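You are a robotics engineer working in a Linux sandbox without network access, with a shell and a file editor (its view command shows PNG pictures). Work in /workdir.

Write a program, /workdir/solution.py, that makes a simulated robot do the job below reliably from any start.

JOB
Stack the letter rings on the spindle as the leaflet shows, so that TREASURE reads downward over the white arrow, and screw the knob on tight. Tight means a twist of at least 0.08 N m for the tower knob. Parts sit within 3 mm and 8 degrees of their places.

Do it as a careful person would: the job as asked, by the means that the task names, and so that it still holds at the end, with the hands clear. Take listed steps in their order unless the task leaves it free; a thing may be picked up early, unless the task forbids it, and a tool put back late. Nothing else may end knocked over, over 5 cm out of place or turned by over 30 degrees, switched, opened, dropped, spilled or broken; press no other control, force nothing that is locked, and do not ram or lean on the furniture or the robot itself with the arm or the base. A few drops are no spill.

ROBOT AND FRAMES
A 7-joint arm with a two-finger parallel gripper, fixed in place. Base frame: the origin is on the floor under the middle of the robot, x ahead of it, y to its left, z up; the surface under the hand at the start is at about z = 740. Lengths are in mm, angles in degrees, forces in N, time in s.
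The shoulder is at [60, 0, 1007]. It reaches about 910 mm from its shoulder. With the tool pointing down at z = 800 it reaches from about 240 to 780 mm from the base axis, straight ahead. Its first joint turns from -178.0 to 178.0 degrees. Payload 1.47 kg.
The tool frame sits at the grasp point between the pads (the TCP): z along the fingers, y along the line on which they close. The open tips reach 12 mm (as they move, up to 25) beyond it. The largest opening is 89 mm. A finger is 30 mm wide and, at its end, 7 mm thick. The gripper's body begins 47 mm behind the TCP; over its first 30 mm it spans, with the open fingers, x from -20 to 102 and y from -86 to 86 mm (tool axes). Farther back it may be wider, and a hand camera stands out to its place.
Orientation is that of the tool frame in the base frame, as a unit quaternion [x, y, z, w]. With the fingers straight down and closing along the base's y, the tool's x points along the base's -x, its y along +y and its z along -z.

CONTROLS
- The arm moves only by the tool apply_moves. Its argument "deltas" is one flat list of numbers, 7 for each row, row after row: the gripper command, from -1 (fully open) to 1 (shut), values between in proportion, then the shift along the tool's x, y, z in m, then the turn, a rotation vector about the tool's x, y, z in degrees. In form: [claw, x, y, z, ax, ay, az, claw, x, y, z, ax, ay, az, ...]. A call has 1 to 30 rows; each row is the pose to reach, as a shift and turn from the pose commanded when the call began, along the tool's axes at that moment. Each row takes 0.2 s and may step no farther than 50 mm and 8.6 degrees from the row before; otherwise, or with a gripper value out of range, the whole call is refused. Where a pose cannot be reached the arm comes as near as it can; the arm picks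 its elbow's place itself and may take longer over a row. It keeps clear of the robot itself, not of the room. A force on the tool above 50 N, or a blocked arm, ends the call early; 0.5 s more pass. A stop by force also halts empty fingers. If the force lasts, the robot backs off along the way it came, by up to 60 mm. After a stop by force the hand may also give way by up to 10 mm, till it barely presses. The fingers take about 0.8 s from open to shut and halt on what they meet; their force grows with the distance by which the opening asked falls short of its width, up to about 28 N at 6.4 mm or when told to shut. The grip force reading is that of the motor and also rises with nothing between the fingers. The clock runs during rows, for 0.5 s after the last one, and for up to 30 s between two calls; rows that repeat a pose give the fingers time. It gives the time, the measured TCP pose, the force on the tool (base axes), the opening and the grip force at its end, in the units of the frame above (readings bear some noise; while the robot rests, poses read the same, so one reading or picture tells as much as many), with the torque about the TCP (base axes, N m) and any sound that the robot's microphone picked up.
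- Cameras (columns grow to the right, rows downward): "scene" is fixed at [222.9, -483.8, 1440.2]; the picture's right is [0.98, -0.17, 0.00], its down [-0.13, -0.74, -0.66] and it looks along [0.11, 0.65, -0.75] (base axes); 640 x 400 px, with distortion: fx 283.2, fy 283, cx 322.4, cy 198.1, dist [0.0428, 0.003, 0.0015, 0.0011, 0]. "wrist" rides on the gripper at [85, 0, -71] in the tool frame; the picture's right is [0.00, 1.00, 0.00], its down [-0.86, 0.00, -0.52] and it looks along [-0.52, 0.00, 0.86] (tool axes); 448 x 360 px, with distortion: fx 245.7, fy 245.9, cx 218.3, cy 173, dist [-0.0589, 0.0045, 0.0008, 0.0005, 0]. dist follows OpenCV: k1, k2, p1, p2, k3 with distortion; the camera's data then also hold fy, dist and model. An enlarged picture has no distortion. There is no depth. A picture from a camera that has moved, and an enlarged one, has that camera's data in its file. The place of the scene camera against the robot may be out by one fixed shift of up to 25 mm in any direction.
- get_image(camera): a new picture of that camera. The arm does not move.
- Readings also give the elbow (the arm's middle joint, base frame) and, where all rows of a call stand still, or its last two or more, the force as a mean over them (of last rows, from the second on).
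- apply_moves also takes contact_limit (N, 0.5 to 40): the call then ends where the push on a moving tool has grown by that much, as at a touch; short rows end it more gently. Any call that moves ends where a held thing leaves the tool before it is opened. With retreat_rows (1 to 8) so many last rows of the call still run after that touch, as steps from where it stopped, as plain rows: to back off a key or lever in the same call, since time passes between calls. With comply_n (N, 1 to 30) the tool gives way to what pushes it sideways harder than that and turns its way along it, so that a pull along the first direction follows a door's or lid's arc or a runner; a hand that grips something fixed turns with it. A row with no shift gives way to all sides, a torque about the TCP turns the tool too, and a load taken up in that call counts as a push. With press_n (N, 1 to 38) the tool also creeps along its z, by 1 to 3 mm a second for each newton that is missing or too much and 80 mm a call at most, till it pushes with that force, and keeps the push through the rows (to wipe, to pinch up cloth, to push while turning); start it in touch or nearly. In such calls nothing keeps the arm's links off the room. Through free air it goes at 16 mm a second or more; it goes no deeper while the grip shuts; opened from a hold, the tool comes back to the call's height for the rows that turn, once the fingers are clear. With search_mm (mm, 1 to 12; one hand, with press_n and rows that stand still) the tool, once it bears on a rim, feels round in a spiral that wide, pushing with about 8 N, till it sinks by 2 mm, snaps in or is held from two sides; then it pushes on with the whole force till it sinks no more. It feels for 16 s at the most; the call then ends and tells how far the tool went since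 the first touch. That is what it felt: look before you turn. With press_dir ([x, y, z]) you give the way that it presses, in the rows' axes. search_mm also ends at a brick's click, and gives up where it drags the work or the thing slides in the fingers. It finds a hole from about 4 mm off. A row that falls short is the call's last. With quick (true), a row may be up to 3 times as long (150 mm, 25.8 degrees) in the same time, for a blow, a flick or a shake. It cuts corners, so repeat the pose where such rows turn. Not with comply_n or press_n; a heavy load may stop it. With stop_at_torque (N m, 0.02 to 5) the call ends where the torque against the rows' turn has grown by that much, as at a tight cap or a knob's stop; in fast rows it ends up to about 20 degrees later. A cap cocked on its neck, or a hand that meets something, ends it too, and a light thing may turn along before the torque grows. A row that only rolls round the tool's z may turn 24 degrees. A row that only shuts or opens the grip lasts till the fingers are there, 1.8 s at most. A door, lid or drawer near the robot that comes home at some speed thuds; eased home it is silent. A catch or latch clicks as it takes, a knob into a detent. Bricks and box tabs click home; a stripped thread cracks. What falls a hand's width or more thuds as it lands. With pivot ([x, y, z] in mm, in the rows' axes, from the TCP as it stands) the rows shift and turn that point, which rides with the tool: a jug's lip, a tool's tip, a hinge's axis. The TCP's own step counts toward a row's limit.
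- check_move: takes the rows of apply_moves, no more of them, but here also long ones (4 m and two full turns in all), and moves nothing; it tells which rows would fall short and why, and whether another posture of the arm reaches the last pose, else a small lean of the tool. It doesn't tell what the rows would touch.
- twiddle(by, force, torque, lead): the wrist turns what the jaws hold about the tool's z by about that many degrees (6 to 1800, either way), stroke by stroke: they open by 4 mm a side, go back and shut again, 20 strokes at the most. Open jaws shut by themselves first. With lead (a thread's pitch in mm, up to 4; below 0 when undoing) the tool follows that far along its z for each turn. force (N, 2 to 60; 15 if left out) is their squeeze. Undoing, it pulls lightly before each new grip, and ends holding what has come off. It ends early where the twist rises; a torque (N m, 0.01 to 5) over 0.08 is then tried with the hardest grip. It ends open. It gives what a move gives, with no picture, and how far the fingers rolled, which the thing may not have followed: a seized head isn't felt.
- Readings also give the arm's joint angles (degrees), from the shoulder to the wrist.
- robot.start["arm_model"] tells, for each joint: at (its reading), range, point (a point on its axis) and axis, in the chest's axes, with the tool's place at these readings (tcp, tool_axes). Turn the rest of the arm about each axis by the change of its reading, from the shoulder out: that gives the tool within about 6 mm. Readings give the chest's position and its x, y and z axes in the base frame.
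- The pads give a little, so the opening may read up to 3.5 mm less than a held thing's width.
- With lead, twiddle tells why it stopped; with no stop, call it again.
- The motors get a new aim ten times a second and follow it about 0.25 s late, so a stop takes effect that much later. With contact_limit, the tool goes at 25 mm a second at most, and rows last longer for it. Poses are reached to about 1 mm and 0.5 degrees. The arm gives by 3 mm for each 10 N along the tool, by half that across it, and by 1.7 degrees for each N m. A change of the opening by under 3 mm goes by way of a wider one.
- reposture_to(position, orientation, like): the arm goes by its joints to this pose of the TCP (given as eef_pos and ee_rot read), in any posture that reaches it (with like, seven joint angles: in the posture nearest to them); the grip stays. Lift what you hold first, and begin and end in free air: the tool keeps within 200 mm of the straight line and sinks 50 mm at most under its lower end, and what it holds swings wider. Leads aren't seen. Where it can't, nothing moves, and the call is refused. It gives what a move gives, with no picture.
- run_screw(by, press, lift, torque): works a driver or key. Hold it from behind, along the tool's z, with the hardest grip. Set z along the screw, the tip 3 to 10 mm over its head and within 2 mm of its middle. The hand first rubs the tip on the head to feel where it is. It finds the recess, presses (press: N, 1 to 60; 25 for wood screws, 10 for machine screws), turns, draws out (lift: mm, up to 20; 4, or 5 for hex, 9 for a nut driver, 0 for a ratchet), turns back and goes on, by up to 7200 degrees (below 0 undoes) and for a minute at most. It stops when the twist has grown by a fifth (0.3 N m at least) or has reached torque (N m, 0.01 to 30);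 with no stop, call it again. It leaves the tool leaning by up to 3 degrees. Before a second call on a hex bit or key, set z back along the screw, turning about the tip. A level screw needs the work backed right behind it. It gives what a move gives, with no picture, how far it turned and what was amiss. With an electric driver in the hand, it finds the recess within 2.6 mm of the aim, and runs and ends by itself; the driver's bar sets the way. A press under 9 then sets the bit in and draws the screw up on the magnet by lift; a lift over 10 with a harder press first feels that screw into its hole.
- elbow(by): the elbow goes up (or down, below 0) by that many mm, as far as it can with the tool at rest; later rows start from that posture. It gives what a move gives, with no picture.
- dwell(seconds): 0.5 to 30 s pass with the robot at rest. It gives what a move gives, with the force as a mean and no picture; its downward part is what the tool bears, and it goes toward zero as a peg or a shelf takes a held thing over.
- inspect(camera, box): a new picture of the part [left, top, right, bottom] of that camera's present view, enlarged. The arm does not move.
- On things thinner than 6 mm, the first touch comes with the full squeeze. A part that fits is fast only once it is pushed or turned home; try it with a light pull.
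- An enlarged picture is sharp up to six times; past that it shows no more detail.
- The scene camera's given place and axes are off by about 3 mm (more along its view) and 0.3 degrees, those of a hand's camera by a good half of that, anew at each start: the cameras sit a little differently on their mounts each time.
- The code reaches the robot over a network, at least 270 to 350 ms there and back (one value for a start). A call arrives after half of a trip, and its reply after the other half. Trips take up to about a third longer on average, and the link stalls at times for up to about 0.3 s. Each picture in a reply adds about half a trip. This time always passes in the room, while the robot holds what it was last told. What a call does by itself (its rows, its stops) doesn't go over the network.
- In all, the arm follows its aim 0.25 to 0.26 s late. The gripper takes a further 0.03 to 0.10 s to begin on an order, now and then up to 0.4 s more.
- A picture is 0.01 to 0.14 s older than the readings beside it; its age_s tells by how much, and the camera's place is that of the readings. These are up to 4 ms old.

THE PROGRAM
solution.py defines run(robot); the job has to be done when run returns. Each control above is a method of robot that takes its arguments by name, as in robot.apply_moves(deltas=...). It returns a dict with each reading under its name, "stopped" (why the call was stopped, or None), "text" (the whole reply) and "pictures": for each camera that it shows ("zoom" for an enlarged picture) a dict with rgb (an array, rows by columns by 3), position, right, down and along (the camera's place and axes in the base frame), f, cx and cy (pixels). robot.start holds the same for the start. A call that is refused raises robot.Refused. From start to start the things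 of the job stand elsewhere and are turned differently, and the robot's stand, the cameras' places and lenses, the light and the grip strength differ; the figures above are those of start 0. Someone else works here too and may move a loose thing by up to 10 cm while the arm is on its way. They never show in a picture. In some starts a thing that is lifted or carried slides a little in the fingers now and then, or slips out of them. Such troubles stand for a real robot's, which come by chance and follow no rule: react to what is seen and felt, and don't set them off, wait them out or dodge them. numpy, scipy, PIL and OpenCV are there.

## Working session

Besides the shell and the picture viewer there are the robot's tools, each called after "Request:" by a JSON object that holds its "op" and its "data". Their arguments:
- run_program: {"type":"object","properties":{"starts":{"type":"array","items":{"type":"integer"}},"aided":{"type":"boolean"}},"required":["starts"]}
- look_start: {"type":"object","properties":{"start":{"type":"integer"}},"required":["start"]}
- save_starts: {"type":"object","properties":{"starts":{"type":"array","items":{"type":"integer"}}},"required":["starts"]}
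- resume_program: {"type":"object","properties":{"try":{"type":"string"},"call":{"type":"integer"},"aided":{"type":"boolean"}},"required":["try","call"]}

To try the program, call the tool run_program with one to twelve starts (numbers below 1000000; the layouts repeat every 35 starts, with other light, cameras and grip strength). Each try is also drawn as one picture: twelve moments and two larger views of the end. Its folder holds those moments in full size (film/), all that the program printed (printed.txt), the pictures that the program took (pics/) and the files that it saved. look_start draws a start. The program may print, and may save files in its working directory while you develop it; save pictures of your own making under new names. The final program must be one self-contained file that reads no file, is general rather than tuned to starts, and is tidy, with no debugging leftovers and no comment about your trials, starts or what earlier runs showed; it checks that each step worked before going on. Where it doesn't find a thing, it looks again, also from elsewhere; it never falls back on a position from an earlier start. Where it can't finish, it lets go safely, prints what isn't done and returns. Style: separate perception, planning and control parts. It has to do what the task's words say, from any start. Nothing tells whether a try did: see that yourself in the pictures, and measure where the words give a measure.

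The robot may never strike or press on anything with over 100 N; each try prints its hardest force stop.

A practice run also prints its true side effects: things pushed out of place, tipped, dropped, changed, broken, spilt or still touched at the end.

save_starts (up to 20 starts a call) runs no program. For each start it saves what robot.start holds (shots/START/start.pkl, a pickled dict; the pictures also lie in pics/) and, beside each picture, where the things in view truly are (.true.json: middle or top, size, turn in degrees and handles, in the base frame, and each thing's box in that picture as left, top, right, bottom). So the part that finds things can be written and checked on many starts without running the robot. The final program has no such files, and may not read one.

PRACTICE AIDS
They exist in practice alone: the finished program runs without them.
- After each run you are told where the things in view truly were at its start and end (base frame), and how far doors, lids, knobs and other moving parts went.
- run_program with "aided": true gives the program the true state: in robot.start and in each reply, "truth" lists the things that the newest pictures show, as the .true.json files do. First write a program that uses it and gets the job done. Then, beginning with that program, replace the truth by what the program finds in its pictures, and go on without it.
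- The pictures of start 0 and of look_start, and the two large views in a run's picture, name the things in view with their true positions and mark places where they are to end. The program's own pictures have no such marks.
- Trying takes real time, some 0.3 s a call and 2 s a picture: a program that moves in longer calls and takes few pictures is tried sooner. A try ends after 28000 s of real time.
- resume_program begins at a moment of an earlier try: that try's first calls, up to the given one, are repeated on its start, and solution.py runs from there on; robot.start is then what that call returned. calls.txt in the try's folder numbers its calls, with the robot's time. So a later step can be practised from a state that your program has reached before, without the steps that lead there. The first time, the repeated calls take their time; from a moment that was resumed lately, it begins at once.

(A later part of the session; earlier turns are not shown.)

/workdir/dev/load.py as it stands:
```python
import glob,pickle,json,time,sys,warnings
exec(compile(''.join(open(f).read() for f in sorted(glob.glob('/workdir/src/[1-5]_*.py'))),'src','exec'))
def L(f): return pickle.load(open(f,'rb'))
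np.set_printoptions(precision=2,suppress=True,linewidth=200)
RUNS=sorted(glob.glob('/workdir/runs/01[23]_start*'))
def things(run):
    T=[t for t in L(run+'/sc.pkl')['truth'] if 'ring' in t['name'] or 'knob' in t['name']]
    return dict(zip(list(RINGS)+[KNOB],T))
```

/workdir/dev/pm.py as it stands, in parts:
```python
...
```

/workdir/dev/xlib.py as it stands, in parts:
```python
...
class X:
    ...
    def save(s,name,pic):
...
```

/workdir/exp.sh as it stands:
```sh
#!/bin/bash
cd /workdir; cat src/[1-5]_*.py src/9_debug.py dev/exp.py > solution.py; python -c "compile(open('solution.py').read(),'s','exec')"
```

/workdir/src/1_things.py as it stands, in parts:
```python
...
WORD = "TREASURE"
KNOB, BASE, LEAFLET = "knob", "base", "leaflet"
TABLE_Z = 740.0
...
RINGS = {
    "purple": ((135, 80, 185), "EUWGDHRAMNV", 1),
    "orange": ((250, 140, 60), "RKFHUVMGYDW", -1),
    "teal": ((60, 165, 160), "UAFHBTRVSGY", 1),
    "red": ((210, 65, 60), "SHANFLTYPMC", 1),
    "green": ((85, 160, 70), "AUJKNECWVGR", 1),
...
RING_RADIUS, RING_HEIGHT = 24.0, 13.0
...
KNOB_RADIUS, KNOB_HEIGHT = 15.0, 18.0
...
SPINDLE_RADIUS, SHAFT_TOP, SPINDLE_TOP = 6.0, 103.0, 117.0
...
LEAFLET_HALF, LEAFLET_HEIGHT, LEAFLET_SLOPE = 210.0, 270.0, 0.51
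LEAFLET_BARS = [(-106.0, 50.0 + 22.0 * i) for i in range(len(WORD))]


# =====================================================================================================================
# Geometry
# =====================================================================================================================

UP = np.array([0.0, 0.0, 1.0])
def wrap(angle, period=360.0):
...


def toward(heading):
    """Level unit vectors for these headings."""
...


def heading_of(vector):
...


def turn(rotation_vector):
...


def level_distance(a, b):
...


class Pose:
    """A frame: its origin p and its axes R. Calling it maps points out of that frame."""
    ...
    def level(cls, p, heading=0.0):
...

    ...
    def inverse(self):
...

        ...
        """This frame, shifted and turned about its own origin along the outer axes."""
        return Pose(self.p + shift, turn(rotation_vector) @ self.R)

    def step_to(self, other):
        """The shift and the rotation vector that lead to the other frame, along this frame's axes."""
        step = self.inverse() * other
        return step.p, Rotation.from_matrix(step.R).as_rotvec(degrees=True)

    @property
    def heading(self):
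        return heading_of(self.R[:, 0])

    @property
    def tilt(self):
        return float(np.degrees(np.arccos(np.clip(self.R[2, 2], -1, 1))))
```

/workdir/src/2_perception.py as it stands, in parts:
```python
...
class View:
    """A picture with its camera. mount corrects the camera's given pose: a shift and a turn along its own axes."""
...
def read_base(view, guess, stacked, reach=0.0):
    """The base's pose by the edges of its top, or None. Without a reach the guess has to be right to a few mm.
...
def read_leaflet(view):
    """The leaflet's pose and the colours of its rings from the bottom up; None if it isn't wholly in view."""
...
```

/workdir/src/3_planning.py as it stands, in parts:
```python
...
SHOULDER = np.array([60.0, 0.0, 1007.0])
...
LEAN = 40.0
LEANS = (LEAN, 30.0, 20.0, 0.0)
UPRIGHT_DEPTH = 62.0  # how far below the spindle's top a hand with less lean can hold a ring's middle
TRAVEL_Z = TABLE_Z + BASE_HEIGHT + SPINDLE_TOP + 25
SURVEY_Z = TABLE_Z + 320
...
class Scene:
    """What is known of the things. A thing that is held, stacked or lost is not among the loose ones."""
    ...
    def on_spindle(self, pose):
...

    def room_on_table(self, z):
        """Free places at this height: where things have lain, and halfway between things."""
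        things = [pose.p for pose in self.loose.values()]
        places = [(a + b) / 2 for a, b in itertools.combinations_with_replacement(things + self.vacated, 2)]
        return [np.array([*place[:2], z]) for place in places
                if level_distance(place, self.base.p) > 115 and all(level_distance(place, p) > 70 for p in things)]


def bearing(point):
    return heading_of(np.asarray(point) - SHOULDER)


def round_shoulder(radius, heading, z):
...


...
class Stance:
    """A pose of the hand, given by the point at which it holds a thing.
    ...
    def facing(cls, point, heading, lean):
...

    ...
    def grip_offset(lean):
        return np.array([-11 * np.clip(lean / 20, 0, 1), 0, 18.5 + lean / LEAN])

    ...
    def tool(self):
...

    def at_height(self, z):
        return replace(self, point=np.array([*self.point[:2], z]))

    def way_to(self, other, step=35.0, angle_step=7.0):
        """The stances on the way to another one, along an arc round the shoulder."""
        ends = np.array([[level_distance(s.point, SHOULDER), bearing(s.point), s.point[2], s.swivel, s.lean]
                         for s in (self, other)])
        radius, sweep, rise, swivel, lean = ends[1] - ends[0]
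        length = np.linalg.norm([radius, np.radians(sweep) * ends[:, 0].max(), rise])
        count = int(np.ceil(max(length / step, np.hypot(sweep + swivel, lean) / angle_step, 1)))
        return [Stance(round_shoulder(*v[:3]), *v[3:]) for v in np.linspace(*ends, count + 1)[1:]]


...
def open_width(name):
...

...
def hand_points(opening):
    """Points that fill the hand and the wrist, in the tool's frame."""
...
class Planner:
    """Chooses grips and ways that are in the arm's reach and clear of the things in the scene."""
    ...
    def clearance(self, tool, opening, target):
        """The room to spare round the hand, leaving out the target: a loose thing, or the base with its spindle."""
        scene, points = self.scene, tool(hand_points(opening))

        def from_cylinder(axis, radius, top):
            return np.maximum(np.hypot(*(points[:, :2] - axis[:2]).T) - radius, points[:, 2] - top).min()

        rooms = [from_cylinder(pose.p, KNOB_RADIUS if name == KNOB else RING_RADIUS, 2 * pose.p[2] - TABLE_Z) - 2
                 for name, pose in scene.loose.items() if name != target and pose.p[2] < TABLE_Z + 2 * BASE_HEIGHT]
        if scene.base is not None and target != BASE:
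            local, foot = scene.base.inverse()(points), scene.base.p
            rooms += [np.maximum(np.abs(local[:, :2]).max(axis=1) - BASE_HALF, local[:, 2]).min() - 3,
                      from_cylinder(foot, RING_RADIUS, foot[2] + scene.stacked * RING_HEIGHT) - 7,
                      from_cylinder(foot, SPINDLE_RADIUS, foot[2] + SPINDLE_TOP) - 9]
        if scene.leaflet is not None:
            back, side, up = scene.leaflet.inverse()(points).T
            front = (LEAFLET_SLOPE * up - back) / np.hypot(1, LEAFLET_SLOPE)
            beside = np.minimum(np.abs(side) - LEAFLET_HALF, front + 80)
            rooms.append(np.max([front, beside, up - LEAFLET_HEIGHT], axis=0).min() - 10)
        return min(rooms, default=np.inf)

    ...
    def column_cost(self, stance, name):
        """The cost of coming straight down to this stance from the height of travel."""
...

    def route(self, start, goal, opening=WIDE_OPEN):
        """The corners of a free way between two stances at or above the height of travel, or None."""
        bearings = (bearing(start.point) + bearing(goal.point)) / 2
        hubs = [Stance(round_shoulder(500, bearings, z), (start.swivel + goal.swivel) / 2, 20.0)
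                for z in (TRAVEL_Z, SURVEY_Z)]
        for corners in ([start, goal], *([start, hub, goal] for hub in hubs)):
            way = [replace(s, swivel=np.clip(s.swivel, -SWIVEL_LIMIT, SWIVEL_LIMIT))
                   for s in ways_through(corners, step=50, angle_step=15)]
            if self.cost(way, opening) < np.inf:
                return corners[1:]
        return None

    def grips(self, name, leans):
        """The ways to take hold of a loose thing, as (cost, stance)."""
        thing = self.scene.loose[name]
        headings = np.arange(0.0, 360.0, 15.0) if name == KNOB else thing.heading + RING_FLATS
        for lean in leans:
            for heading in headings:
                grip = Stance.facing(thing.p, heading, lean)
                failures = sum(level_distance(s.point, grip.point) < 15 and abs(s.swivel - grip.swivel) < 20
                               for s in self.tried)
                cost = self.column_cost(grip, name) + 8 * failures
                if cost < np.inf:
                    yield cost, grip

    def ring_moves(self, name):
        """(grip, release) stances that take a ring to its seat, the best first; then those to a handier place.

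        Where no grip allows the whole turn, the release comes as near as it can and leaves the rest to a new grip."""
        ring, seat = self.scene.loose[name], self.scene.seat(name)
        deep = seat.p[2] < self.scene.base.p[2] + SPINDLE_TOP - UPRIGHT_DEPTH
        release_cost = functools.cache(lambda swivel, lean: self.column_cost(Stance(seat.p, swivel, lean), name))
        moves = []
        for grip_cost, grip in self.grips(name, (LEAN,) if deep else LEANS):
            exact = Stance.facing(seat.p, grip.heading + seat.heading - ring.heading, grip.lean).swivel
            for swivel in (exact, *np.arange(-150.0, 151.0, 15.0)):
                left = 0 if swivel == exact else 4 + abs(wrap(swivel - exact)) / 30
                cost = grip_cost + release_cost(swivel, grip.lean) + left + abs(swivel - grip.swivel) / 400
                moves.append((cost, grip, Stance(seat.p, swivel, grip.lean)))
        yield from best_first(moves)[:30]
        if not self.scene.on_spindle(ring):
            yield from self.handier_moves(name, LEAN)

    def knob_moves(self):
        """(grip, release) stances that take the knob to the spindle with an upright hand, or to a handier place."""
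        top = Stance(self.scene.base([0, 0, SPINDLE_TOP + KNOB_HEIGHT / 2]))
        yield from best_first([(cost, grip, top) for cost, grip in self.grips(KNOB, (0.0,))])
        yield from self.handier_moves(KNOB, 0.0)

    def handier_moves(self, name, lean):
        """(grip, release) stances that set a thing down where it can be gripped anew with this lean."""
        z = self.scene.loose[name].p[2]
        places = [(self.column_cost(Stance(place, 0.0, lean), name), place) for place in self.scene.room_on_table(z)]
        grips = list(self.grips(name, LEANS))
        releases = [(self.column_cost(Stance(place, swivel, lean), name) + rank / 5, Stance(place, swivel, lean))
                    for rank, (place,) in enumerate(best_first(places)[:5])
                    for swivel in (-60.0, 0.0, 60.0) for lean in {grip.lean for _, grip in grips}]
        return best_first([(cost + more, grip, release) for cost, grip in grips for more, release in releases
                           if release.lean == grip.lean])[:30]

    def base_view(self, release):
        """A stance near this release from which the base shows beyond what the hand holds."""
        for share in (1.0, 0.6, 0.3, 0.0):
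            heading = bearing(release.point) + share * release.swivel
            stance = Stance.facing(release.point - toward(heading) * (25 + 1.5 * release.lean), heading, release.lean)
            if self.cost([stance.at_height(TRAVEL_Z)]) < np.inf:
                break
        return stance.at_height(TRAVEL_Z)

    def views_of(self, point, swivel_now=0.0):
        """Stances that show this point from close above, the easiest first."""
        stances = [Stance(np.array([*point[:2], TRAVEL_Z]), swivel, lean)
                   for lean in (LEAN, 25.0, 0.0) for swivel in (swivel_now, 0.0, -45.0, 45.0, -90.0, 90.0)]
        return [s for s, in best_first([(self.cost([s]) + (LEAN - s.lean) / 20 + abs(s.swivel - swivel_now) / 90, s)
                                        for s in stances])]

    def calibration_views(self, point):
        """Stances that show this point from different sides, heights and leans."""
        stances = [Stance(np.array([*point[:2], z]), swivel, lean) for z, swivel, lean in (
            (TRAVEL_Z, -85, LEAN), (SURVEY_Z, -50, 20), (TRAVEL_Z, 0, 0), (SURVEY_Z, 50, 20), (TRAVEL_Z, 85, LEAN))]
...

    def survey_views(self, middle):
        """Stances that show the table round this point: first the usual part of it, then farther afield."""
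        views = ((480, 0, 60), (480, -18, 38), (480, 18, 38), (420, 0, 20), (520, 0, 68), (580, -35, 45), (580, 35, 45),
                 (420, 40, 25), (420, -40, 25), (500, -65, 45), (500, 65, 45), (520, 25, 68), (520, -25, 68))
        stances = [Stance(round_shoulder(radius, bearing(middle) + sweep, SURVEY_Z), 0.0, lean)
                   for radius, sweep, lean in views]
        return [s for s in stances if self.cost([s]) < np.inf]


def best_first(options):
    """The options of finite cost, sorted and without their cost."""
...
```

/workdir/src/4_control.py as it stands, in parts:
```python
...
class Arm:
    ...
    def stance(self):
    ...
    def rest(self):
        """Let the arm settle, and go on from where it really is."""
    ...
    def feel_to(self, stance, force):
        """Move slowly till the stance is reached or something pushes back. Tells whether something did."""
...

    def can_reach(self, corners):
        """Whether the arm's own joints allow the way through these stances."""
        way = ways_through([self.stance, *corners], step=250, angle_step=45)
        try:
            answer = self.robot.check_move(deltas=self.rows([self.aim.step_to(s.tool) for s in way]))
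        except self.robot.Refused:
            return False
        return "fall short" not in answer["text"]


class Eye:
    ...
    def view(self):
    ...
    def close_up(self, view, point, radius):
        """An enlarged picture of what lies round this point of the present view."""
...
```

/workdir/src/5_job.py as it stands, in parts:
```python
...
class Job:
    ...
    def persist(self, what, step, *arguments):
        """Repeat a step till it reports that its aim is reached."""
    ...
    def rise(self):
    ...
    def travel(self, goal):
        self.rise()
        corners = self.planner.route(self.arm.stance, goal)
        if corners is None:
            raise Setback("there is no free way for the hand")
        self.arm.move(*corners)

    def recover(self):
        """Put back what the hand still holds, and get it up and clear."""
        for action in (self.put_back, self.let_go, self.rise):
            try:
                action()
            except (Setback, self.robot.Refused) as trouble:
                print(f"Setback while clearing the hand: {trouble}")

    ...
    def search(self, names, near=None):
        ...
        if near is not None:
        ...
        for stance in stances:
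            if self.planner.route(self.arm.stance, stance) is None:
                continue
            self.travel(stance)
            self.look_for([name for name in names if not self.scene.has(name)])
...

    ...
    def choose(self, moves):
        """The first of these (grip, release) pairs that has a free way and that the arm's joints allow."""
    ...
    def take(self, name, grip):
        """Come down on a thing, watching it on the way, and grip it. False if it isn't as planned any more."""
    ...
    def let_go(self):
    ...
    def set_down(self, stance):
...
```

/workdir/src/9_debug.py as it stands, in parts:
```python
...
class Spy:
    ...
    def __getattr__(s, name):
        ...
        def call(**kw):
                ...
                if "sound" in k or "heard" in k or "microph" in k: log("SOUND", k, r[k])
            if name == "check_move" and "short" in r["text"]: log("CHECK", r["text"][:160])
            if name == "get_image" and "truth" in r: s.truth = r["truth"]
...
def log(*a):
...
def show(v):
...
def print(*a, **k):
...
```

```bash
cd /workdir && python - <<'E'
from PIL import Image
import pickle,numpy as np
a=Image.open('runs/018_start0/film.png').crop((0,600,1280,1000))
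b=Image.open('runs/018_start9/film.png').crop((0,600,1280,1000))
W=Image.new('RGB',(1344,1160)); W.paste(a,(0,0)); W.paste(b,(0,400))
for i,r in enumerate(('013_start9','013_start15','013_start1')):
    W.paste(Image.fromarray(pickle.load(open(f'runs/{r}/k.pkl','rb'))['rgb']),(448*i,800))
W.save('pics/t.png')
E
ls runs/00[4-9]_start0 runs/010_start0 | tr '\n' ' ' | cut -c1-1500
```

```text
runs/004_start0: calls.txt film.png leaf.pkl leaf.png printed.txt r0.pkl r0.png r1.pkl r1.png r2.pkl r2.png r3.pkl r3.png r4.pkl r4.png r5.pkl r5.png r6.pkl r6.png r7.pkl r7.png r8.pkl r8.png r9.pkl r9.png s0.pkl s0.png solution.py w0.pkl w0.png z0.pkl z0.png z1.pkl z1.png z2.pkl z2.png z3.pkl z3.png z4.pkl z4.png z5.pkl z5.png z6.pkl z6.png z7.pkl z7.png z8.pkl z8.png z9.pkl z9.png  runs/005_start0: calls.txt film.png g0.pkl g0.png g1.pkl g1.png g2.pkl g2.png g3.pkl g3.png g4.pkl g4.png gw0.pkl gw0.png gw1.pkl gw1.png gw2.pkl gw2.png gw3.pkl gw3.png gw4.pkl gw4.png printed.txt rknob.pkl rknob.png rring.pkl rring.png rsp1.pkl rsp1.png rsp2.pkl rsp2.png rsp3.pkl rsp3.png s0.pkl s0.png solution.py zknob.pkl zknob.png zring.pkl zring.png zsp1.pkl zsp1.png zsp2.pkl zsp2.png zsp3.pkl zsp3.png  runs/006_start0: a0.pkl a0.png a1.pkl a1.png a2.pkl a2.png a3.pkl a3.png a4.pkl a4.png a5.pkl a5.png a6.pkl a6.png a7.pkl a7.png ak.pkl ak.png b0.pkl b0.png b1.pkl b1.png b2.pkl b2.png b3.pkl b3.png b4.pkl b4.png b5.pkl b5.png b6.pkl b6.png b7.pkl b7.png calls.txt film.png h0.pkl h0.png h1.pkl h1.png h2.pkl h2.png h3.pkl h3.png h4.pkl h4.png h5.pkl h5.png h6.pkl h6.png h7.pkl h7.png hk.pkl hk.png printed.txt solution.py  runs/007_start0: a0.pkl a0.png a1.pkl a1.png a2.pkl a2.png a3.pkl a3.png a4.pkl a4.png a5.pkl a5.png a6.pkl a6.png a7.pkl a7.png ak.pkl ak.png b0.pkl b0.png b1.pkl b1.png b2.pkl b2.png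 b3.pkl b3.png b4.pkl b4.png b5.pkl b5.png b6.pkl b6.png b7.pkl b7.png calls.txt film.png h
```

View /workdir/pics/t.png

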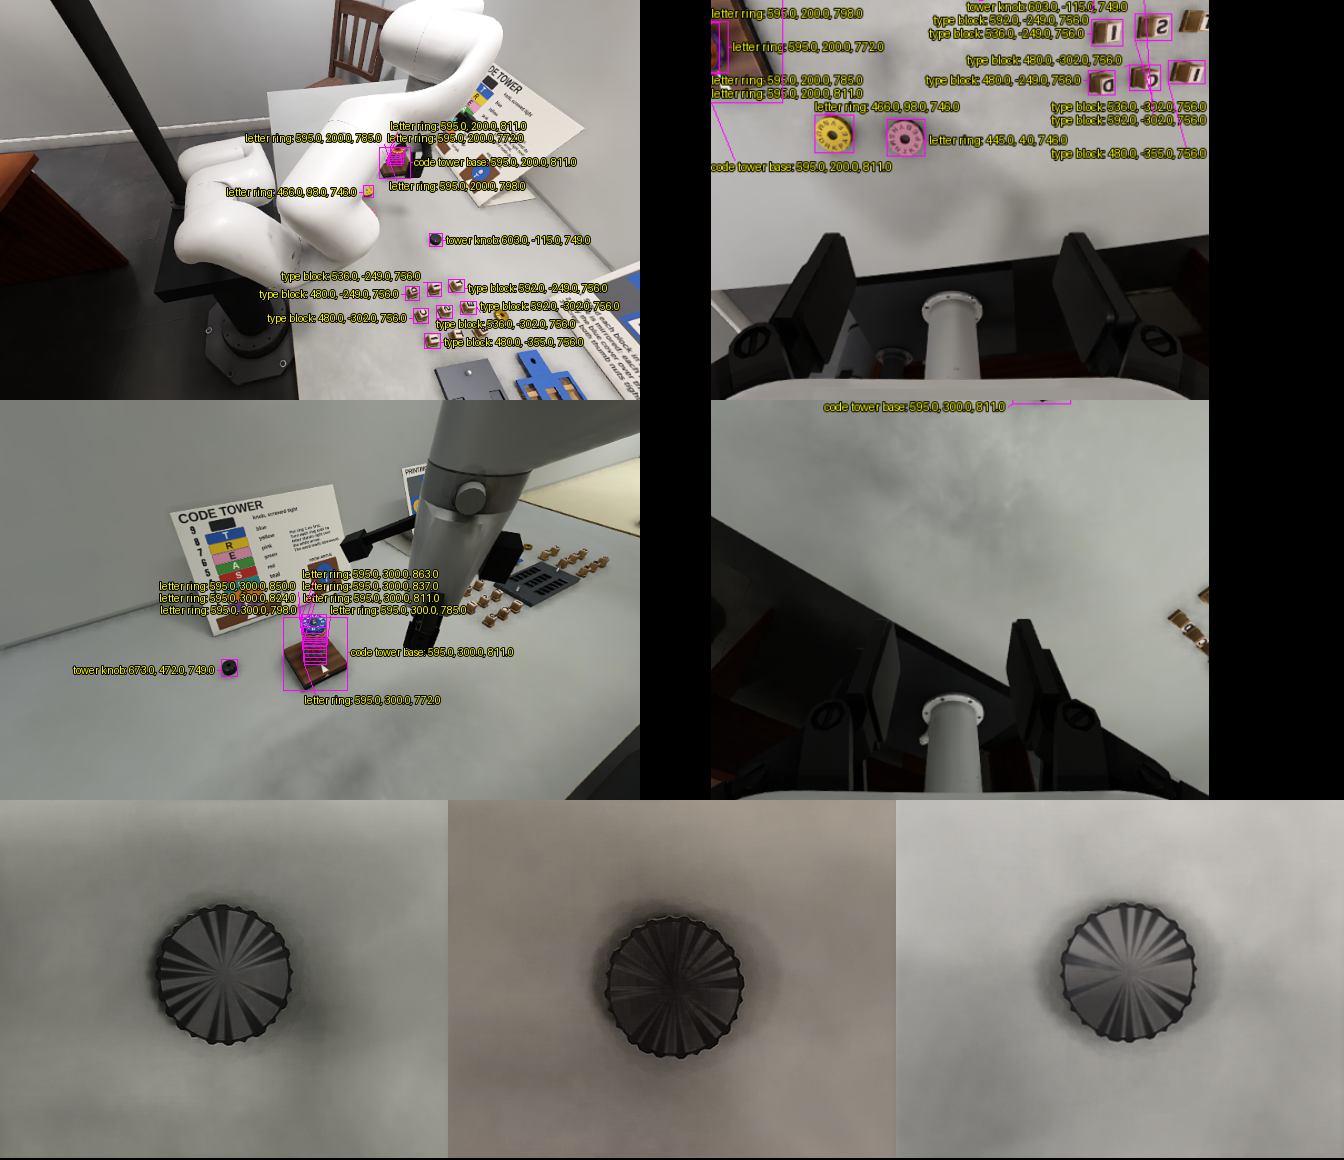

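```bash
cd /workdir && ls runs/008_start0 runs/009_start0 runs/010_start0 | grep png | tr '\n' ' '; python dev/pm.py 4 0.75 runs/004_start0/z8.png runs/005_start0/zknob.png runs/006_start0/hk.png runs/007_start0/hk.png runs/007_start0/ak.png runs/013_start9/z8.pkl runs/013_start15/z8.pkl runs/013_start26/z8.pkl
```

```text
film.png k0.png k1.png k2.png k3.png k4.png k5.png a.png b.png c.png film.png a0.png a1.png a2.png a3.png b0.png b1.png b2.png b3.png film.png h0.png h1.png h2.png h3.png o0.png o1.png o2.png o3.png p0.png p1.png p2.png p3.png s0.png s1.png s2.png s3.png uknob.png upink.png 
```

View /workdir/pics/t.png

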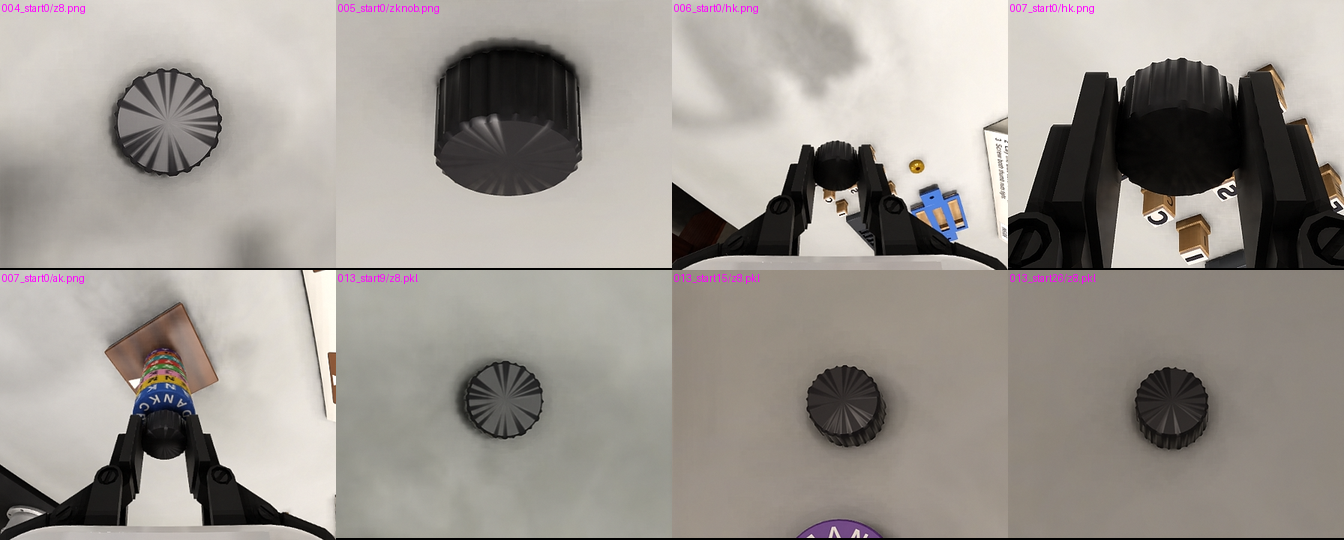

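```bash
cd /workdir && python - <<'E'
p='src/1_things.py'; s=open(p).read()
s=s.replace('''LEAFLET_BARS = [(-106.0, 50.0 + 22.0 * i) for i in range(len(WORD))]
''','''LEAFLET_BARS = [(-106.0, 50.0 + 22.0 * i) for i in range(len(WORD))]


def size_of(name):
    """The radius and the height of a ring or of the knob."""
    return (KNOB_RADIUS, KNOB_HEIGHT) if name == KNOB else (RING_RADIUS, RING_HEIGHT)
''')
open(p,'w').write(s)

p='src/3_planning.py'; s=open(p).read()
s=s.replace("return np.array([-11 * np.clip(lean / 20, 0, 1), 0, 18.5 + lean / LEAN])","return np.array([-11 * np.clip(lean / 20, -1, 1), 0, 18.5 + abs(lean) / LEAN])")
s=s.replace('''TRAVEL_Z = TABLE_Z''','''LEAN_RANGE = (-30.0, 60.0)  # beyond these the camera or the gripper's body comes too near the table
TRAVEL_Z = TABLE_Z''',1)
s=s.replace('''    def at_height(self, z):
        return replace(self, point=np.array([*self.point[:2], z]))
''','''    def at_height(self, z):
        return replace(self, point=np.array([*self.point[:2], z]))

    def holding_at(self, offset, name):
        """This stance, shifted to hold its point at that place of the tool's frame, with the fingers above the table.

        Also tells by how much the fingers had to be raised."""
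        point = self.point + self.tool.R @ (self.grip_offset(self.lean) - offset)
        tips = Stance.facing(point, self.heading, self.lean).tool(hand_points(2 * size_of(name)[0]))[:, 2].min()
        raised = max(0.0, TABLE_Z + 1.2 - tips)
        return Stance.facing(point + UP * raised, self.heading, self.lean), raised
''')
a=s.index("    def room_on_table"); b=s.index("def bearing(point)")
s=s[:a]+'''    def lies_well(self, name):
        """Whether this loose thing is face up, on the table or on the spindle."""
        pose = self.loose[name]
        return pose.tilt < 8 and (pose.p[2] < TABLE_Z + size_of(name)[1] / 2 + 4 or self.on_spindle(pose))

    def room_for(self, name):
        """Free places on the table, the handiest first: where things have lain, and halfway between things."""
        others = [pose.p for other, pose in self.loose.items() if other != name]
        known = [*others, self.loose[name].p, *self.vacated]
        places = []
        for place in ((a + b) / 2 for a, b in itertools.combinations_with_replacement(known, 2)):
            room = min([level_distance(place, self.base.p) - 50, *(level_distance(place, p) for p in others)])
            if room > 70:
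                places.append((abs(level_distance(place, SHOULDER) - 460) / 2 - min(room, 130), place))
        return [place for place, in best_first(places)]


'''+s[b:]
a=s.index("        yield from best_first(moves)[:30]"); b=s.index("    def base_view(self, release):")
s=s[:a]+'''        yield from best_first(moves)[:30]
        if not self.scene.on_spindle(ring):
            yield from self.moves_aside(name)

    def knob_moves(self):
        """(grip, release) stances that take the knob to the spindle with an upright hand, or to a handier place."""
        top = Stance(self.scene.base([0, 0, SPINDLE_TOP + KNOB_HEIGHT / 2]))
        yield from best_first([(cost, grip, top) for cost, grip in self.grips(KNOB, (0.0,))])
        yield from self.moves_aside(KNOB)

    def moves_aside(self, name):
        return self.moves_to_table(name, [(cost, grip, 0.0) for cost, grip in self.grips(name, LEANS)], False)

    def righting_moves(self, name):
        """(grip, release) stances that lay a fallen thing face up; one that is face down is first stood on its edge."""
        thing, (least, most) = self.scene.loose[name], LEAN_RANGE
        face, on_edge = thing.R[:, 2], thing.tilt > 105
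        grips = []
        for heading in heading_of(face) + np.arange(0.0, 360.0, 30.0):
            slant = np.degrees(np.arctan2(face @ toward(heading), face[2]))
            tips = [np.clip(tip, -90, 90) for tip in wrap(slant - np.array([90, -90] if on_edge else [0])) if abs(tip) < 106]
            if abs(face @ toward(heading + 90)) > 0.1:
                continue
            for tip, share, along in itertools.product(tips, (0, 0.5, 1), (-11, -6, 0, 6, 10)):
                lean = np.interp(share, [0, 1], [max(least, least - tip), min(most, most - tip)])
                grip, raised = Stance.facing(thing.p, heading, lean).holding_at([along, 0, 20.5], name)
                if raised < 2.5 and (abs(tip) < 80 or share == 0):
                    grips.append((self.grip_cost(grip, name) + raised / 2 + abs(along) / 30, grip, tip))
        return self.moves_to_table(name, grips, on_edge)

    def moves_to_table(self, name, grips, on_edge):
        """(grip, release) stances that set a thing down at a handy place, from (cost, grip, change of lean) choices."""
        middle, (radius, height) = self.scene.loose[name].p, size_of(name)
        places = [np.array([*place[:2], TABLE_Z + (radius if on_edge else height / 2)])
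                  for place in self.scene.room_for(name)[:4]]
        moves = []
        for cost, grip, tip in sorted(grips, key=lambda choice: choice[0])[:8]:
            for (rank, place), swivel in itertools.product(enumerate(places), (-90.0, -45.0, 0.0, 45.0, 90.0)):
                release, fall = Stance(place, swivel, grip.lean + tip).holding_at(grip.tool.inverse()(middle), name)
                regrip = self.column_cost(Stance(place, swivel, grip.lean), name) if on_edge else 0.0
                moves.append((cost + self.column_cost(release, name) + regrip + fall / 2 + rank / 5, grip, release))
        return best_first(moves)[:30]

'''+s[b:]
s=s.replace('''                grip = Stance.facing(thing.p, heading, lean)
                failures = sum(level_distance(s.point, grip.point) < 15 and abs(s.swivel - grip.swivel) < 20
                               for s in self.tried)
                cost = self.column_cost(grip, name) + 8 * failures
''','''                grip = Stance.facing(thing.p, heading, lean)
                cost = self.grip_cost(grip, name)
''')
s=s.replace('''    def route(self, start''','''    def grip_cost(self, grip, name):
        failures = sum(level_distance(s.point, grip.point) < 15 and abs(s.swivel - grip.swivel) < 20 for s in self.tried)
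        return self.column_cost(grip, name) + 8 * failures

    def route(self, start''')
s=s.replace('''        rooms = [from_cylinder(pose.p, KNOB_RADIUS if name == KNOB else RING_RADIUS, 2 * pose.p[2] - TABLE_Z) - 2''','''        rooms = [from_cylinder(pose.p, size_of(name)[0], 2 * pose.p[2] - TABLE_Z) - 2''')
s=s.replace('''    def survey_views(self, middle):''','''    def views_round(self, point):
        """Up to three stances that show this point aslant, from sides that are far apart."""
        stances = []
        for side in (-115.0, 0.0, 115.0):
            heading = bearing(point) + side
            choices = [Stance.facing(point + toward(heading + turned) * out, heading + turned + swivel, lean)
                       for turned in (0, -25, 25) for out, swivel, lean in ((-140, 0, 55), (-100, 0, 40), (40, 180, 0))]
            stances += [s for s in (s.at_height(TRAVEL_Z) for s in choices) if self.cost([s]) < np.inf][:1]
        return stances

    def survey_views(self, middle):''')
open(p,'w').write(s)

p='src/4_control.py'; s=open(p).read()
s=s.replace('''    def can_reach(self''','''    @property
    def twisted(self):
        """Whether the elbow or the forearm has wandered far round, as they do over many moves."""
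        joints = self.reading["joint angles"]
        return abs(joints[2]) > 60 or abs(joints[4]) > 100

    def untwist(self):
        """Bring the elbow back over the arm. The hand may swing out on the way."""
        plain = [bearing(self.aim.p), 0.0, 0.0, 90.0, 0.0, 60.0, -self.swivel]
        self.reading = self.robot.reposture_to(position=self.reading["eef_pos"], orientation=self.reading["ee_rot"],
                                               like=plain)
        self.rest()

    def can_reach(self''')
open(p,'w').write(s)

p='src/5_job.py'; s=open(p).read()
s=s.replace('''    def recover(self):''','''    def untwist(self):
        if self.arm.twisted:
            self.travel(Stance(round_shoulder(450, bearing(self.arm.stance.point), SURVEY_Z)))
            try:
                self.arm.untwist()
            except self.robot.Refused:
                self.arm.lift_elbow()

    def recover(self):''')
s=s.replace('''        self.rise()
        for grip, release in moves:''','''        self.rise()
        self.untwist()
        for grip, release in moves:''')
s=s.replace('''            if self.planner.route(self.arm.stance, stance) is None:
                continue
''','''            self.untwist()
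            if self.planner.route(self.arm.stance, stance) is None:
                continue
''')
open(p,'w').write(s)
p='src/4_control.py'; s=open(p).read()
s=s.replace('''    def can_reach(self''','''    def lift_elbow(self):
        self.reading = self.robot.elbow(by=300)

    def can_reach(self''')
open(p,'w').write(s)
p='src/9_debug.py'; s=open(p).read()
s=s.replace('''            if name == "check_move"''','''            if name in ("reposture_to", "elbow"): log("POSTURE", name, r["joint angles"], r["text"].split("\\n")[-1][:60])
            if name == "check_move"''')
open(p,'w').write(s)
E
cat > dev/exp.py <<'E'

def run(robot):
    global SPY
    SPY = Spy(robot); J = Job(SPY); arm, sc, pl = J.arm, J.scene, J.planner
    J.persist("a", J.survey); J.persist("b", J.calibrate); J.persist("c", J.measure_base)
    rng = np.random.default_rng(int(abs(sc.loose[KNOB].p[1])))
    count = [0]
    def true_of(name):
        others = [p.p for n, p in sc.loose.items() if n != name]
        T = [t for t in SPY.truth if ("knob" if name == KNOB else "ring") in t["name"] and (name == KNOB or all(np.linalg.norm(t["centre"] - p) > 7 for p in others))]
        return T[0] if len(T) == 1 else None
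    def shoot(name, point, tag):
        J.untwist()
        J.travel(pl.views_of(point)[0].at_height(TRAVEL_Z + 90))
        v = J.eye.view(); t = true_of(name)
        log("RESULT", tag, name, t)
        if t is None: return None
        p = np.array(t["centre"]); pics = [v.picture]
        for s in pl.views_of(p)[:1] + pl.views_round(p):
            J.travel(s); pics.append(J.eye.close_up(J.eye.view(), p, 45).picture)
        count[0] += 1
        pickle.dump(dict(name=name, truth=t, pics=pics, mount=J.eye.mount, tag=tag, base=(sc.base.p, sc.base.heading), all=SPY.truth,
                         pose=(sc.loose[name].p, sc.loose[name].R) if name in sc.loose else None), open(f"f{count[0]:02d}.pkl", "wb"))
        return t
    def blind(name):
        thing = sc.loose[name]
        grip, release = J.choose(pl.righting_moves(name))
        arm.width = open_width(name); J.travel(grip.at_height(TRAVEL_Z))
        log("touch", arm.feel_to(grip, 5)); arm.grip(0.0); J.held = (name, grip); del sc.loose[name]
        log("opening", arm.opening)
        J.set_down(release)
        sc.loose[name] = release.tool * grip.tool.inverse() * thing
        J.rise(); log("RECKONED", show(sc.loose[name]))
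    names = list(RINGS); rng.shuffle(names)
    for name in (names[0], KNOB):
        try:
            sc.loose[name] = sc.loose[name] * Pose([0, 0, 0], turn([180, 0, 0]))
            for k in range(2):
                blind(name); shoot(name, sc.loose[name].p, f"tip{k}")
        except (Setback, SPY.Refused) as e:
            log("FAILED", name, e); J.recover()
    for k, name in enumerate(names[1:7]):
        try:
            grip = best_first(list(pl.grips(name, (LEAN, 0.0))))[0][0]
            if not J.take(name, grip) and not J.take(name, best_first(list(pl.grips(name, (LEAN, 0.0))))[0][0]): continue
            side = toward(rng.uniform(0, 360))
            target = [sc.base.p + side * 66, sc.base.p - side * 45, sc.base.p + side * 11, sc.loose[names[7]].p + side * 25, grip.point, grip.point][k]
            s = Stance(target, float(rng.uniform(-40, 40)), LEAN if k < 4 or grip.lean == 0 else float(rng.uniform(-20, 10))).at_height(TRAVEL_Z)
            J.travel(s); J.let_go(); arm.rest()
            t = shoot(name, target, f"drop{k}")
            if t: sc.loose[name] = Pose(t["centre"])
        except (Setback, SPY.Refused, IndexError) as e:
            log("FAILED", name, repr(e)); J.recover()
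E
cat > dev/t_right.py <<'E'
exec(open('dev/load.py').read())
for run in RUNS[:9:2]:
    T=things(run); sc=Scene(); pl=Planner(sc)
    sc.loose={n:Pose.level(np.array(t['centre'])+[0,0,.5*(n!=KNOB)],t['yaw']-90) for n,t in T.items()}
    sc.base,_=read_base(View(L(f'{run}/b0.pkl')),Pose([*L(f'{run}/b0.pkl')['state']['eef_pos'][:2],765]),0,30)
    r=read_leaflet(View(L(f'{run}/v1.pkl'))) or read_leaflet(View(L(f'{run}/v0.pkl')))
    if r is None: continue
    sc.leaflet,sc.order=r; out=[]; t0=time.time()
    for n in ('purple','red','pink',KNOB):
        keep=sc.loose[n]; sc.loose[n]=keep*Pose([0,0,0],turn([180,0,0]))
        for k in range(2):
            M=pl.righting_moves(n)
            if not M: out.append(n+' NONE'); break
            g,r=M[0]; sc.loose[n]=r.tool*g.tool.inverse()*sc.loose[n]
            out.append(f'{n[:3]} l{g.lean:.0f}>{r.lean:.0f} s{g.swivel:.0f}>{r.swivel:.0f} z{sc.loose[n].p[2]:.1f} t{sc.loose[n].tilt:.0f}')
        sc.loose[n]=keep
    print(run[-7:],' | '.join(out),[len(pl.views_round(p.p)) for p in sc.loose.values()],round(time.time()-t0,1))
E
python dev/t_right.py; ./exp.sh
```

```text
start12 pur l-30>60 s-78>91 z764.1 t90 | pur l-30>60 s89>45 z750.2 t0 | red l-30>60 s-29>92 z764.1 t90 | red l-30>60 s87>90 z746.5 t0 | pin l-30>60 s-86>91 z764.1 t90 | pin l-30>60 s88>90 z746.5 t0 | kno l60>-30 s-60>88 z755.3 t90 | kno l-30>60 s-89>0 z751.0 t0 [3, 3, 3, 3, 3, 3, 3, 3, 3] 19.8
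start15 pur l60>-30 s-29>-44 z764.0 t90 | pur l60>-30 s-46>-45 z747.8 t0 | red l60>-30 s-38>43 z764.0 t90 | red l60>-30 s46>45 z746.5 t0 | pin l60>-30 s-2>-43 z764.0 t90 | pin l60>-30 s-46>45 z746.5 t0 | kno l60>-30 s-14>43 z757.8 t90 | kno l-30>60 s-133>-45 z749.0 t0 [3, 1, 3, 1, 3, 3, 3, 3, 3] 38.5
start19 pur l60>-30 s-46>43 z764.0 t90 | pur l60>-30 s46>44 z750.8 t0 | red l-30>60 s59>-46 z764.1 t90 | red l-30>60 s-43>-45 z746.5 t0 | pin l60>-30 s-63>-87 z764.0 t90 | pin l-30>60 s87>90 z746.5 t0 | kno l60>-30 s64>-43 z757.8 t90 | kno l-30>60 s133>-45 z749.0 t0 [1, 1, 3, 3, 3, 3, 3, 3, 3] 34.2
start30 pur l60>-30 s-55>44 z764.0 t90 | pur l60>-30 s45>-44 z750.8 t0 | red l60>-30 s-54>44 z764.0 t90 | red l60>-30 s45>-44 z750.8 t0 | pin l60>-30 s49>44 z764.0 t90 | pin l-30>60 s-133>90 z746.5 t0 | kno l60>-30 s-52>-43 z757.8 t90 | kno l-30>60 s133>45 z749.0 t0 [3, 3, 3, 3, 3, 3, 3, 1, 3] 21.4
_start9 pur l60>-30 s56>43 z764.0 t90 | pur l60>-30 s46>89 z747.8 t0 | red l60>-30 s0>43 z764.0 t90 | red l60>-30 s46>89 z747.8 t0 | pin l-30>60 s7>46 z764.1 t90 | pin l-30>60 s43>-45 z746.5 t0 | kno l60>-30 s43>44 z757.8 t90 | kno l-30>60 s-133>-45 z749.0 t0 [3, 1, 3, 1, 3, 3, 3, 1, 3] 26.3
```

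```bash
cd /workdir && python - <<'E'
p='src/3_planning.py'; s=open(p).read()
a=s.index("    def moves_to_table"); b=s.index("    def base_view(self, release):")
s=s[:a]+'''    def moves_to_table(self, name, grips, on_edge):
        """(grip, release) stances that set a thing down at a handy place, from (cost, grip, change of lean) choices."""
        middle, (radius, height) = self.scene.loose[name].p, size_of(name)
        z = TABLE_Z + (radius if on_edge else height / 2)
        places = [np.array([*place[:2], z]) for place in self.scene.room_for(name)[:4]]

        def release_of(grip, tip, place, swivel):
            return Stance(place, swivel, grip.lean + tip).holding_at(grip.tool.inverse()(middle), name)

        choices = sorted(((cost + release_of(grip, tip, z * UP, 0.0)[1] / 2, grip, tip) for cost, grip, tip in grips),
                         key=lambda choice: choice[0])
        moves = []
        for cost, grip, tip in choices[:6]:
            for (rank, place), swivel in itertools.product(enumerate(places), (-90.0, -45.0, 0.0, 45.0, 90.0)):
                release, _ = release_of(grip, tip, place, swivel)
                regrip = self.column_cost(Stance(place, swivel, grip.lean), name) if on_edge else 0.0
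                moves.append((cost + self.column_cost(release, name) + regrip + rank / 5, grip, release))
        return best_first(moves)[:30]

'''+s[b:]
a=s.index("    def views_round"); b=s.index("    def survey_views")
s=s[:a]+'''    def views_round(self, point):
        """Stances that show this point aslant: from the left, from the front and from the right."""
        frame = Pose.level([*point[:2], TRAVEL_Z], bearing(point))
        sides = [[Stance.facing(frame([ahead, left, 0]), frame.heading, lean) for lean in leans]
                 for ahead, left, leans in ((-70, 140, (LEAN, 25.0)), (-160, 0, (50.0, 35.0)), (-70, -140, (LEAN, 25.0)))]
        return [free[0] for free in ([s for s in side if self.cost([s]) < np.inf] for side in sides) if free]

'''+s[b:]
open(p,'w').write(s)
E
python dev/t_right.py | cut -c1-330; ./exp.sh
```

```text
start12 pur l-30>60 s-78>91 z764.1 t90 | pur l-30>60 s89>45 z750.2 t0 | red l-30>60 s-29>92 z764.1 t90 | red l60>-30 s-92>0 z746.5 t0 | pin l-30>60 s-86>91 z764.1 t90 | pin l-30>60 s88>90 z746.5 t0 | kno l60>-30 s-60>88 z755.3 t90 | kno l-30>60 s-89>0 z751.0 t0 [3, 3, 3, 2, 2, 3, 2, 3, 3] 11.5
start15 pur l60>-30 s-29>-44 z764.0 t90 | pur l60>-30 s-46>-45 z747.8 t0 | red l60>-30 s-38>43 z764.0 t90 | red l60>-30 s46>45 z746.5 t0 | pin l60>-30 s-2>-43 z764.0 t90 | pin l60>-30 s-46>45 z746.5 t0 | kno l60>-30 s-14>43 z757.8 t90 | kno l-30>60 s-133>-45 z749.0 t0 [3, 3, 2, 3, 2, 3, 3, 3, 3] 20.9
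start19 pur l60>-30 s-46>43 z764.0 t90 | pur l60>-30 s46>45 z747.8 t0 | red l-30>60 s59>-46 z764.1 t90 | red l-30>60 s-43>-45 z746.5 t0 | pin l60>-30 s-63>-87 z764.0 t90 | pin l60>-30 s-91>45 z746.5 t0 | kno l60>-30 s64>-44 z755.3 t90 | kno l60>-30 s-46>44 z752.3 t0 [3, 3, 2, 2, 3, 2, 2, 3, 2] 22.9
start30 pur l60>-30 s-55>44 z764.0 t90 | pur l60>-30 s46>-45 z747.8 t0 | red l60>-30 s-54>44 z764.0 t90 | red l60>-30 s46>-45 z747.8 t0 | pin l60>-30 s49>44 z764.0 t90 | pin l-30>60 s-133>90 z746.5 t0 | kno l60>-30 s-52>-43 z755.3 t90 | kno l60>-30 s-46>0 z752.3 t0 [3, 2, 2, 3, 3, 3, 3, 3, 2] 18.8
_start9 pur l60>-30 s56>43 z764.0 t90 | pur l-30>60 s-133>-45 z746.5 t0 | red l60>-30 s0>43 z764.0 t90 | red l-30>60 s-133>-45 z746.5 t0 | pin l-30>60 s7>46 z764.1 t90 | pin l-30>60 s43>-45 z746.5 t0 | kno l60>-30 s44>44 z755.3 t90 | kno l60>-30 s45>89 z752.3 t0 [3, 3, 2, 3, 3, 0, 2, 3, 2] 19.8
```

Request:
{"op": "run_program", "data": {"starts": [1,9,15,19,26], "aided": true}}

```text
start 1: the program ran to its end; ended at 494 s after 253 calls; force stops 0; side effects: none; picture: runs/019_start1/film.png
truly, at the start (base frame, mm): letter ring middle [391.0, -206.0, 746.0], turned 154.0 degrees; letter ring middle [503.0, -122.0, 746.0], turned -108.0 degrees; letter ring middle [666.0, -227.0, 746.0], turned 45.0 degrees; letter ring middle [541.0, -32.0, 746.0], turned 50.0 degrees; letter ring middle [678.0, 261.0, 746.0], turned -168.0 degrees; letter ring middle [764.0, -291.0, 746.0], turned -162.0 degrees; letter ring middle [575.0, -332.0, 746.0], turned 69.0 degrees; letter ring middle [670.0, 107.0, 746.0], turned 143.0 degrees; tower knob middle [442.0, 17.0, 749.0], turned 62.0 degrees; type block middle [530.0, -499.0, 756.0], turned -86.0 degrees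; type block middle [586.0, -499.0, 756.0], turned -90.0 degrees; type block middle [530.0, -552.0, 756.0], turned -86.0 degrees; type block middle [642.0, -499.0, 756.0], turned -88.0 degrees; type block middle [586.0, -552.0, 756.0], turned -89.0 degrees; type block middle [530.0, -605.0, 756.0], turned -93.0 degrees; type block middle [642.0, -552.0, 756.0], turned -98.0 degrees
truly, at the end (base frame, mm): letter ring middle [782.0, -35.0, 746.0], turned -175.0 degrees; letter ring middle [589.0, -206.0, 746.0], turned -148.0 degrees; letter ring middle [665.0, -227.0, 746.0], turned 44.0 degrees; letter ring middle [723.0, -313.0, 753.0], turned 8.0 degrees; letter ring middle [620.0, -15.0, 772.0], turned 157.0 degrees; letter ring middle [764.0, -292.0, 746.0], turned -162.0 degrees; letter ring middle [565.0, 137.0, 746.0], turned -134.0 degrees; letter ring middle [669.0, 109.0, 746.0], turned 144.0 degrees; tower knob middle [505.0, 79.0, 749.0], turned -141.0 degrees; code tower base middle [645.0, -50.0, 811.0], turned -90.0 degrees; leaflet middle [924.0, -31.0, 873.0], turned -90.0 degrees

start 9: the program ran to its end; ended at 530 s after 268 calls; force stops 0; side effects: none; picture: runs/019_start9/film.png
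truly, at the start (base frame, mm): letter ring middle [708.0, 260.0, 746.0], turned 168.0 degrees; letter ring middle [684.0, 444.0, 746.0], turned -33.0 degrees; letter ring middle [588.0, 155.0, 746.0], turned -56.0 degrees; letter ring middle [629.0, 604.0, 746.0], turned 137.0 degrees; letter ring middle [490.0, 398.0, 746.0], turned -133.0 degrees; letter ring middle [395.0, 144.0, 746.0], turned 60.0 degrees; letter ring middle [490.0, 85.0, 746.0], turned -150.0 degrees; letter ring middle [715.0, 342.0, 746.0], turned -67.0 degrees; tower knob middle [578.0, -3.0, 749.0], turned -167.0 degrees; type block middle [480.0, -149.0, 756.0], turned -86.0 degrees; type block middle [536.0, -149.0, 756.0], turned -90.0 degrees; code tower base middle [595.0, 300.0, 811.0], turned -90.0 degrees
truly, at the end (base frame, mm): letter ring middle [462.0, 331.0, 746.0], turned 20.0 degrees; letter ring middle [631.0, 274.0, 772.0], turned -16.0 degrees; letter ring middle [644.0, 343.0, 772.0], turned -102.0 degrees; letter ring middle [628.0, 603.0, 746.0], turned 137.0 degrees; letter ring middle [720.0, 346.0, 759.0], turned -162.0 degrees; letter ring middle [443.0, 273.0, 746.0], turned 126.0 degrees; letter ring middle [717.0, 343.0, 746.0], turned -68.0 degrees; code tower base middle [595.0, 300.0, 811.0], turned -90.0 degrees; leaflet middle [878.0, 266.0, 873.0], turned -91.0 degrees

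start 15: the program ran to its end; ended at 213 s after 93 calls; force stops 0; side effects: none; picture: runs/019_start15/film.png
truly, at the start (base frame, mm): letter ring middle [393.0, 460.0, 746.0], turned 175.0 degrees; letter ring middle [272.0, 811.0, 746.0], turned -111.0 degrees; letter ring middle [433.0, 348.0, 746.0], turned 91.0 degrees; letter ring middle [244.0, 709.0, 746.0], turned -173.0 degrees; letter ring middle [142.0, 552.0, 746.0], turned -101.0 degrees; letter ring middle [279.0, 529.0, 746.0], turned -174.0 degrees; letter ring middle [528.0, 407.0, 746.0], turned -97.0 degrees; letter ring middle [103.0, 663.0, 746.0], turned 68.0 degrees; tower knob middle [444.0, 511.0, 749.0], turned 99.0 degrees
truly, at the end (base frame, mm):

start 19: the program ran to its end; ended at 426 s after 198 calls; force stops 0; side effects: none; picture: runs/019_start19/film.png
truly, at the start (base frame, mm): letter ring middle [683.0, 436.0, 746.0], turned 49.0 degrees; letter ring middle [678.0, 524.0, 746.0], turned 67.0 degrees; letter ring middle [481.0, -19.0, 746.0], turned -142.0 degrees; letter ring middle [330.0, 438.0, 746.0], turned 117.0 degrees; letter ring middle [560.0, 407.0, 746.0], turned -60.0 degrees; letter ring middle [390.0, 261.0, 746.0], turned -115.0 degrees; letter ring middle [459.0, 118.0, 746.0], turned 89.0 degrees; letter ring middle [460.0, 470.0, 746.0], turned 161.0 degrees; tower knob middle [602.0, 106.0, 749.0], turned 135.0 degrees; type block middle [480.0, -149.0, 756.0], turned -86.0 degrees; code tower base middle [595.0, 300.0, 811.0], turned -90.0 degrees; type block middle [536.0, -149.0, 756.0], turned -90.0 degrees; type block middle [480.0, -202.0, 756.0], turned -86.0 degrees;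 type block middle [592.0, -149.0, 756.0], turned -88.0 degrees; type block middle [536.0, -202.0, 756.0], turned -89.0 degrees
truly, at the end (base frame, mm): letter ring middle [669.0, 413.0, 746.0], turned 34.0 degrees; letter ring middle [489.0, 475.0, 757.0], turned 108.0 degrees; letter ring middle [631.0, -76.0, 746.0], turned -69.0 degrees; letter ring middle [337.0, 370.0, 746.0], turned 116.0 degrees; letter ring middle [582.0, 514.0, 746.0], turned -58.0 degrees; letter ring middle [400.0, 324.0, 746.0], turned -93.0 degrees; letter ring middle [778.0, 397.0, 763.0], turned 77.0 degrees; letter ring middle [460.0, 470.0, 746.0], turned 161.0 degrees; tower knob middle [422.0, 246.0, 749.0], turned -160.0 degrees; type block middle [480.0, -149.0, 756.0], turned -86.0 degrees; type block middle [536.0, -149.0, 756.0], turned -90.0 degrees; type block middle [592.0, -149.0, 756.0], turned -88.0 degrees; type block middle [480.0, -202.0, 756.0], turned -86.0 degrees; type block middle [536.0, -202.0, 756.0], turned -89.0 degrees; type block middle [592.0, -202.0, 756.0], turned -98.0 degrees; type block middle [480.0, -255.0, 756.0], turned -93.0 degrees

start 26: the program crashed; ended at 220 s after 133 calls; force stops 0; side effects: none; picture: runs/019_start26/film.png
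truly, at the start (base frame, mm): letter ring middle [468.0, 345.0, 746.0], turned -53.0 degrees; letter ring middle [554.0, 462.0, 746.0], turned 90.0 degrees; letter ring middle [605.0, 155.0, 746.0], turned 126.0 degrees; letter ring middle [562.0, 625.0, 746.0], turned 112.0 degrees; letter ring middle [714.0, 173.0, 746.0], turned -85.0 degrees; letter ring middle [575.0, 68.0, 746.0], turned 19.0 degrees; letter ring middle [521.0, 202.0, 746.0], turned 135.0 degrees; letter ring middle [653.0, 442.0, 746.0], turned 134.0 degrees; tower knob middle [721.0, 2.0, 749.0], turned 140.0 degrees; code tower base middle [645.0, 300.0, 811.0], turned -90.0 degrees
truly, at the end (base frame, mm): letter ring middle [468.0, 345.0, 746.0], turned -53.0 degrees; letter ring middle [554.0, 462.0, 746.0], turned 90.0 degrees; letter ring middle [605.0, 155.0, 746.0], turned 126.0 degrees; letter ring middle [714.0, 173.0, 746.0], turned -85.0 degrees; letter ring middle [575.0, 68.0, 746.0], turned 19.0 degrees; letter ring middle [521.0, 202.0, 746.0], turned 135.0 degrees; letter ring middle [653.0, 442.0, 746.0], turned 134.0 degrees; tower knob middle [721.0, 2.0, 749.0], turned 140.0 degrees; code tower base middle [645.0, 300.0, 811.0], turned -90.0 degrees
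Traceback (most recent call last):
  File "solution.py", line 1542, in run
    J.persist("a", J.survey); J.persist("b", J.calibrate); J.persist("c", J.measure_base)
                              ~~~~~~~~~^^^^^^^^^^^^^^^^^^
  File "solution.py", line 1079, in persist
    raise Unfinished(what)
<run_path>.Unfinished: b
```

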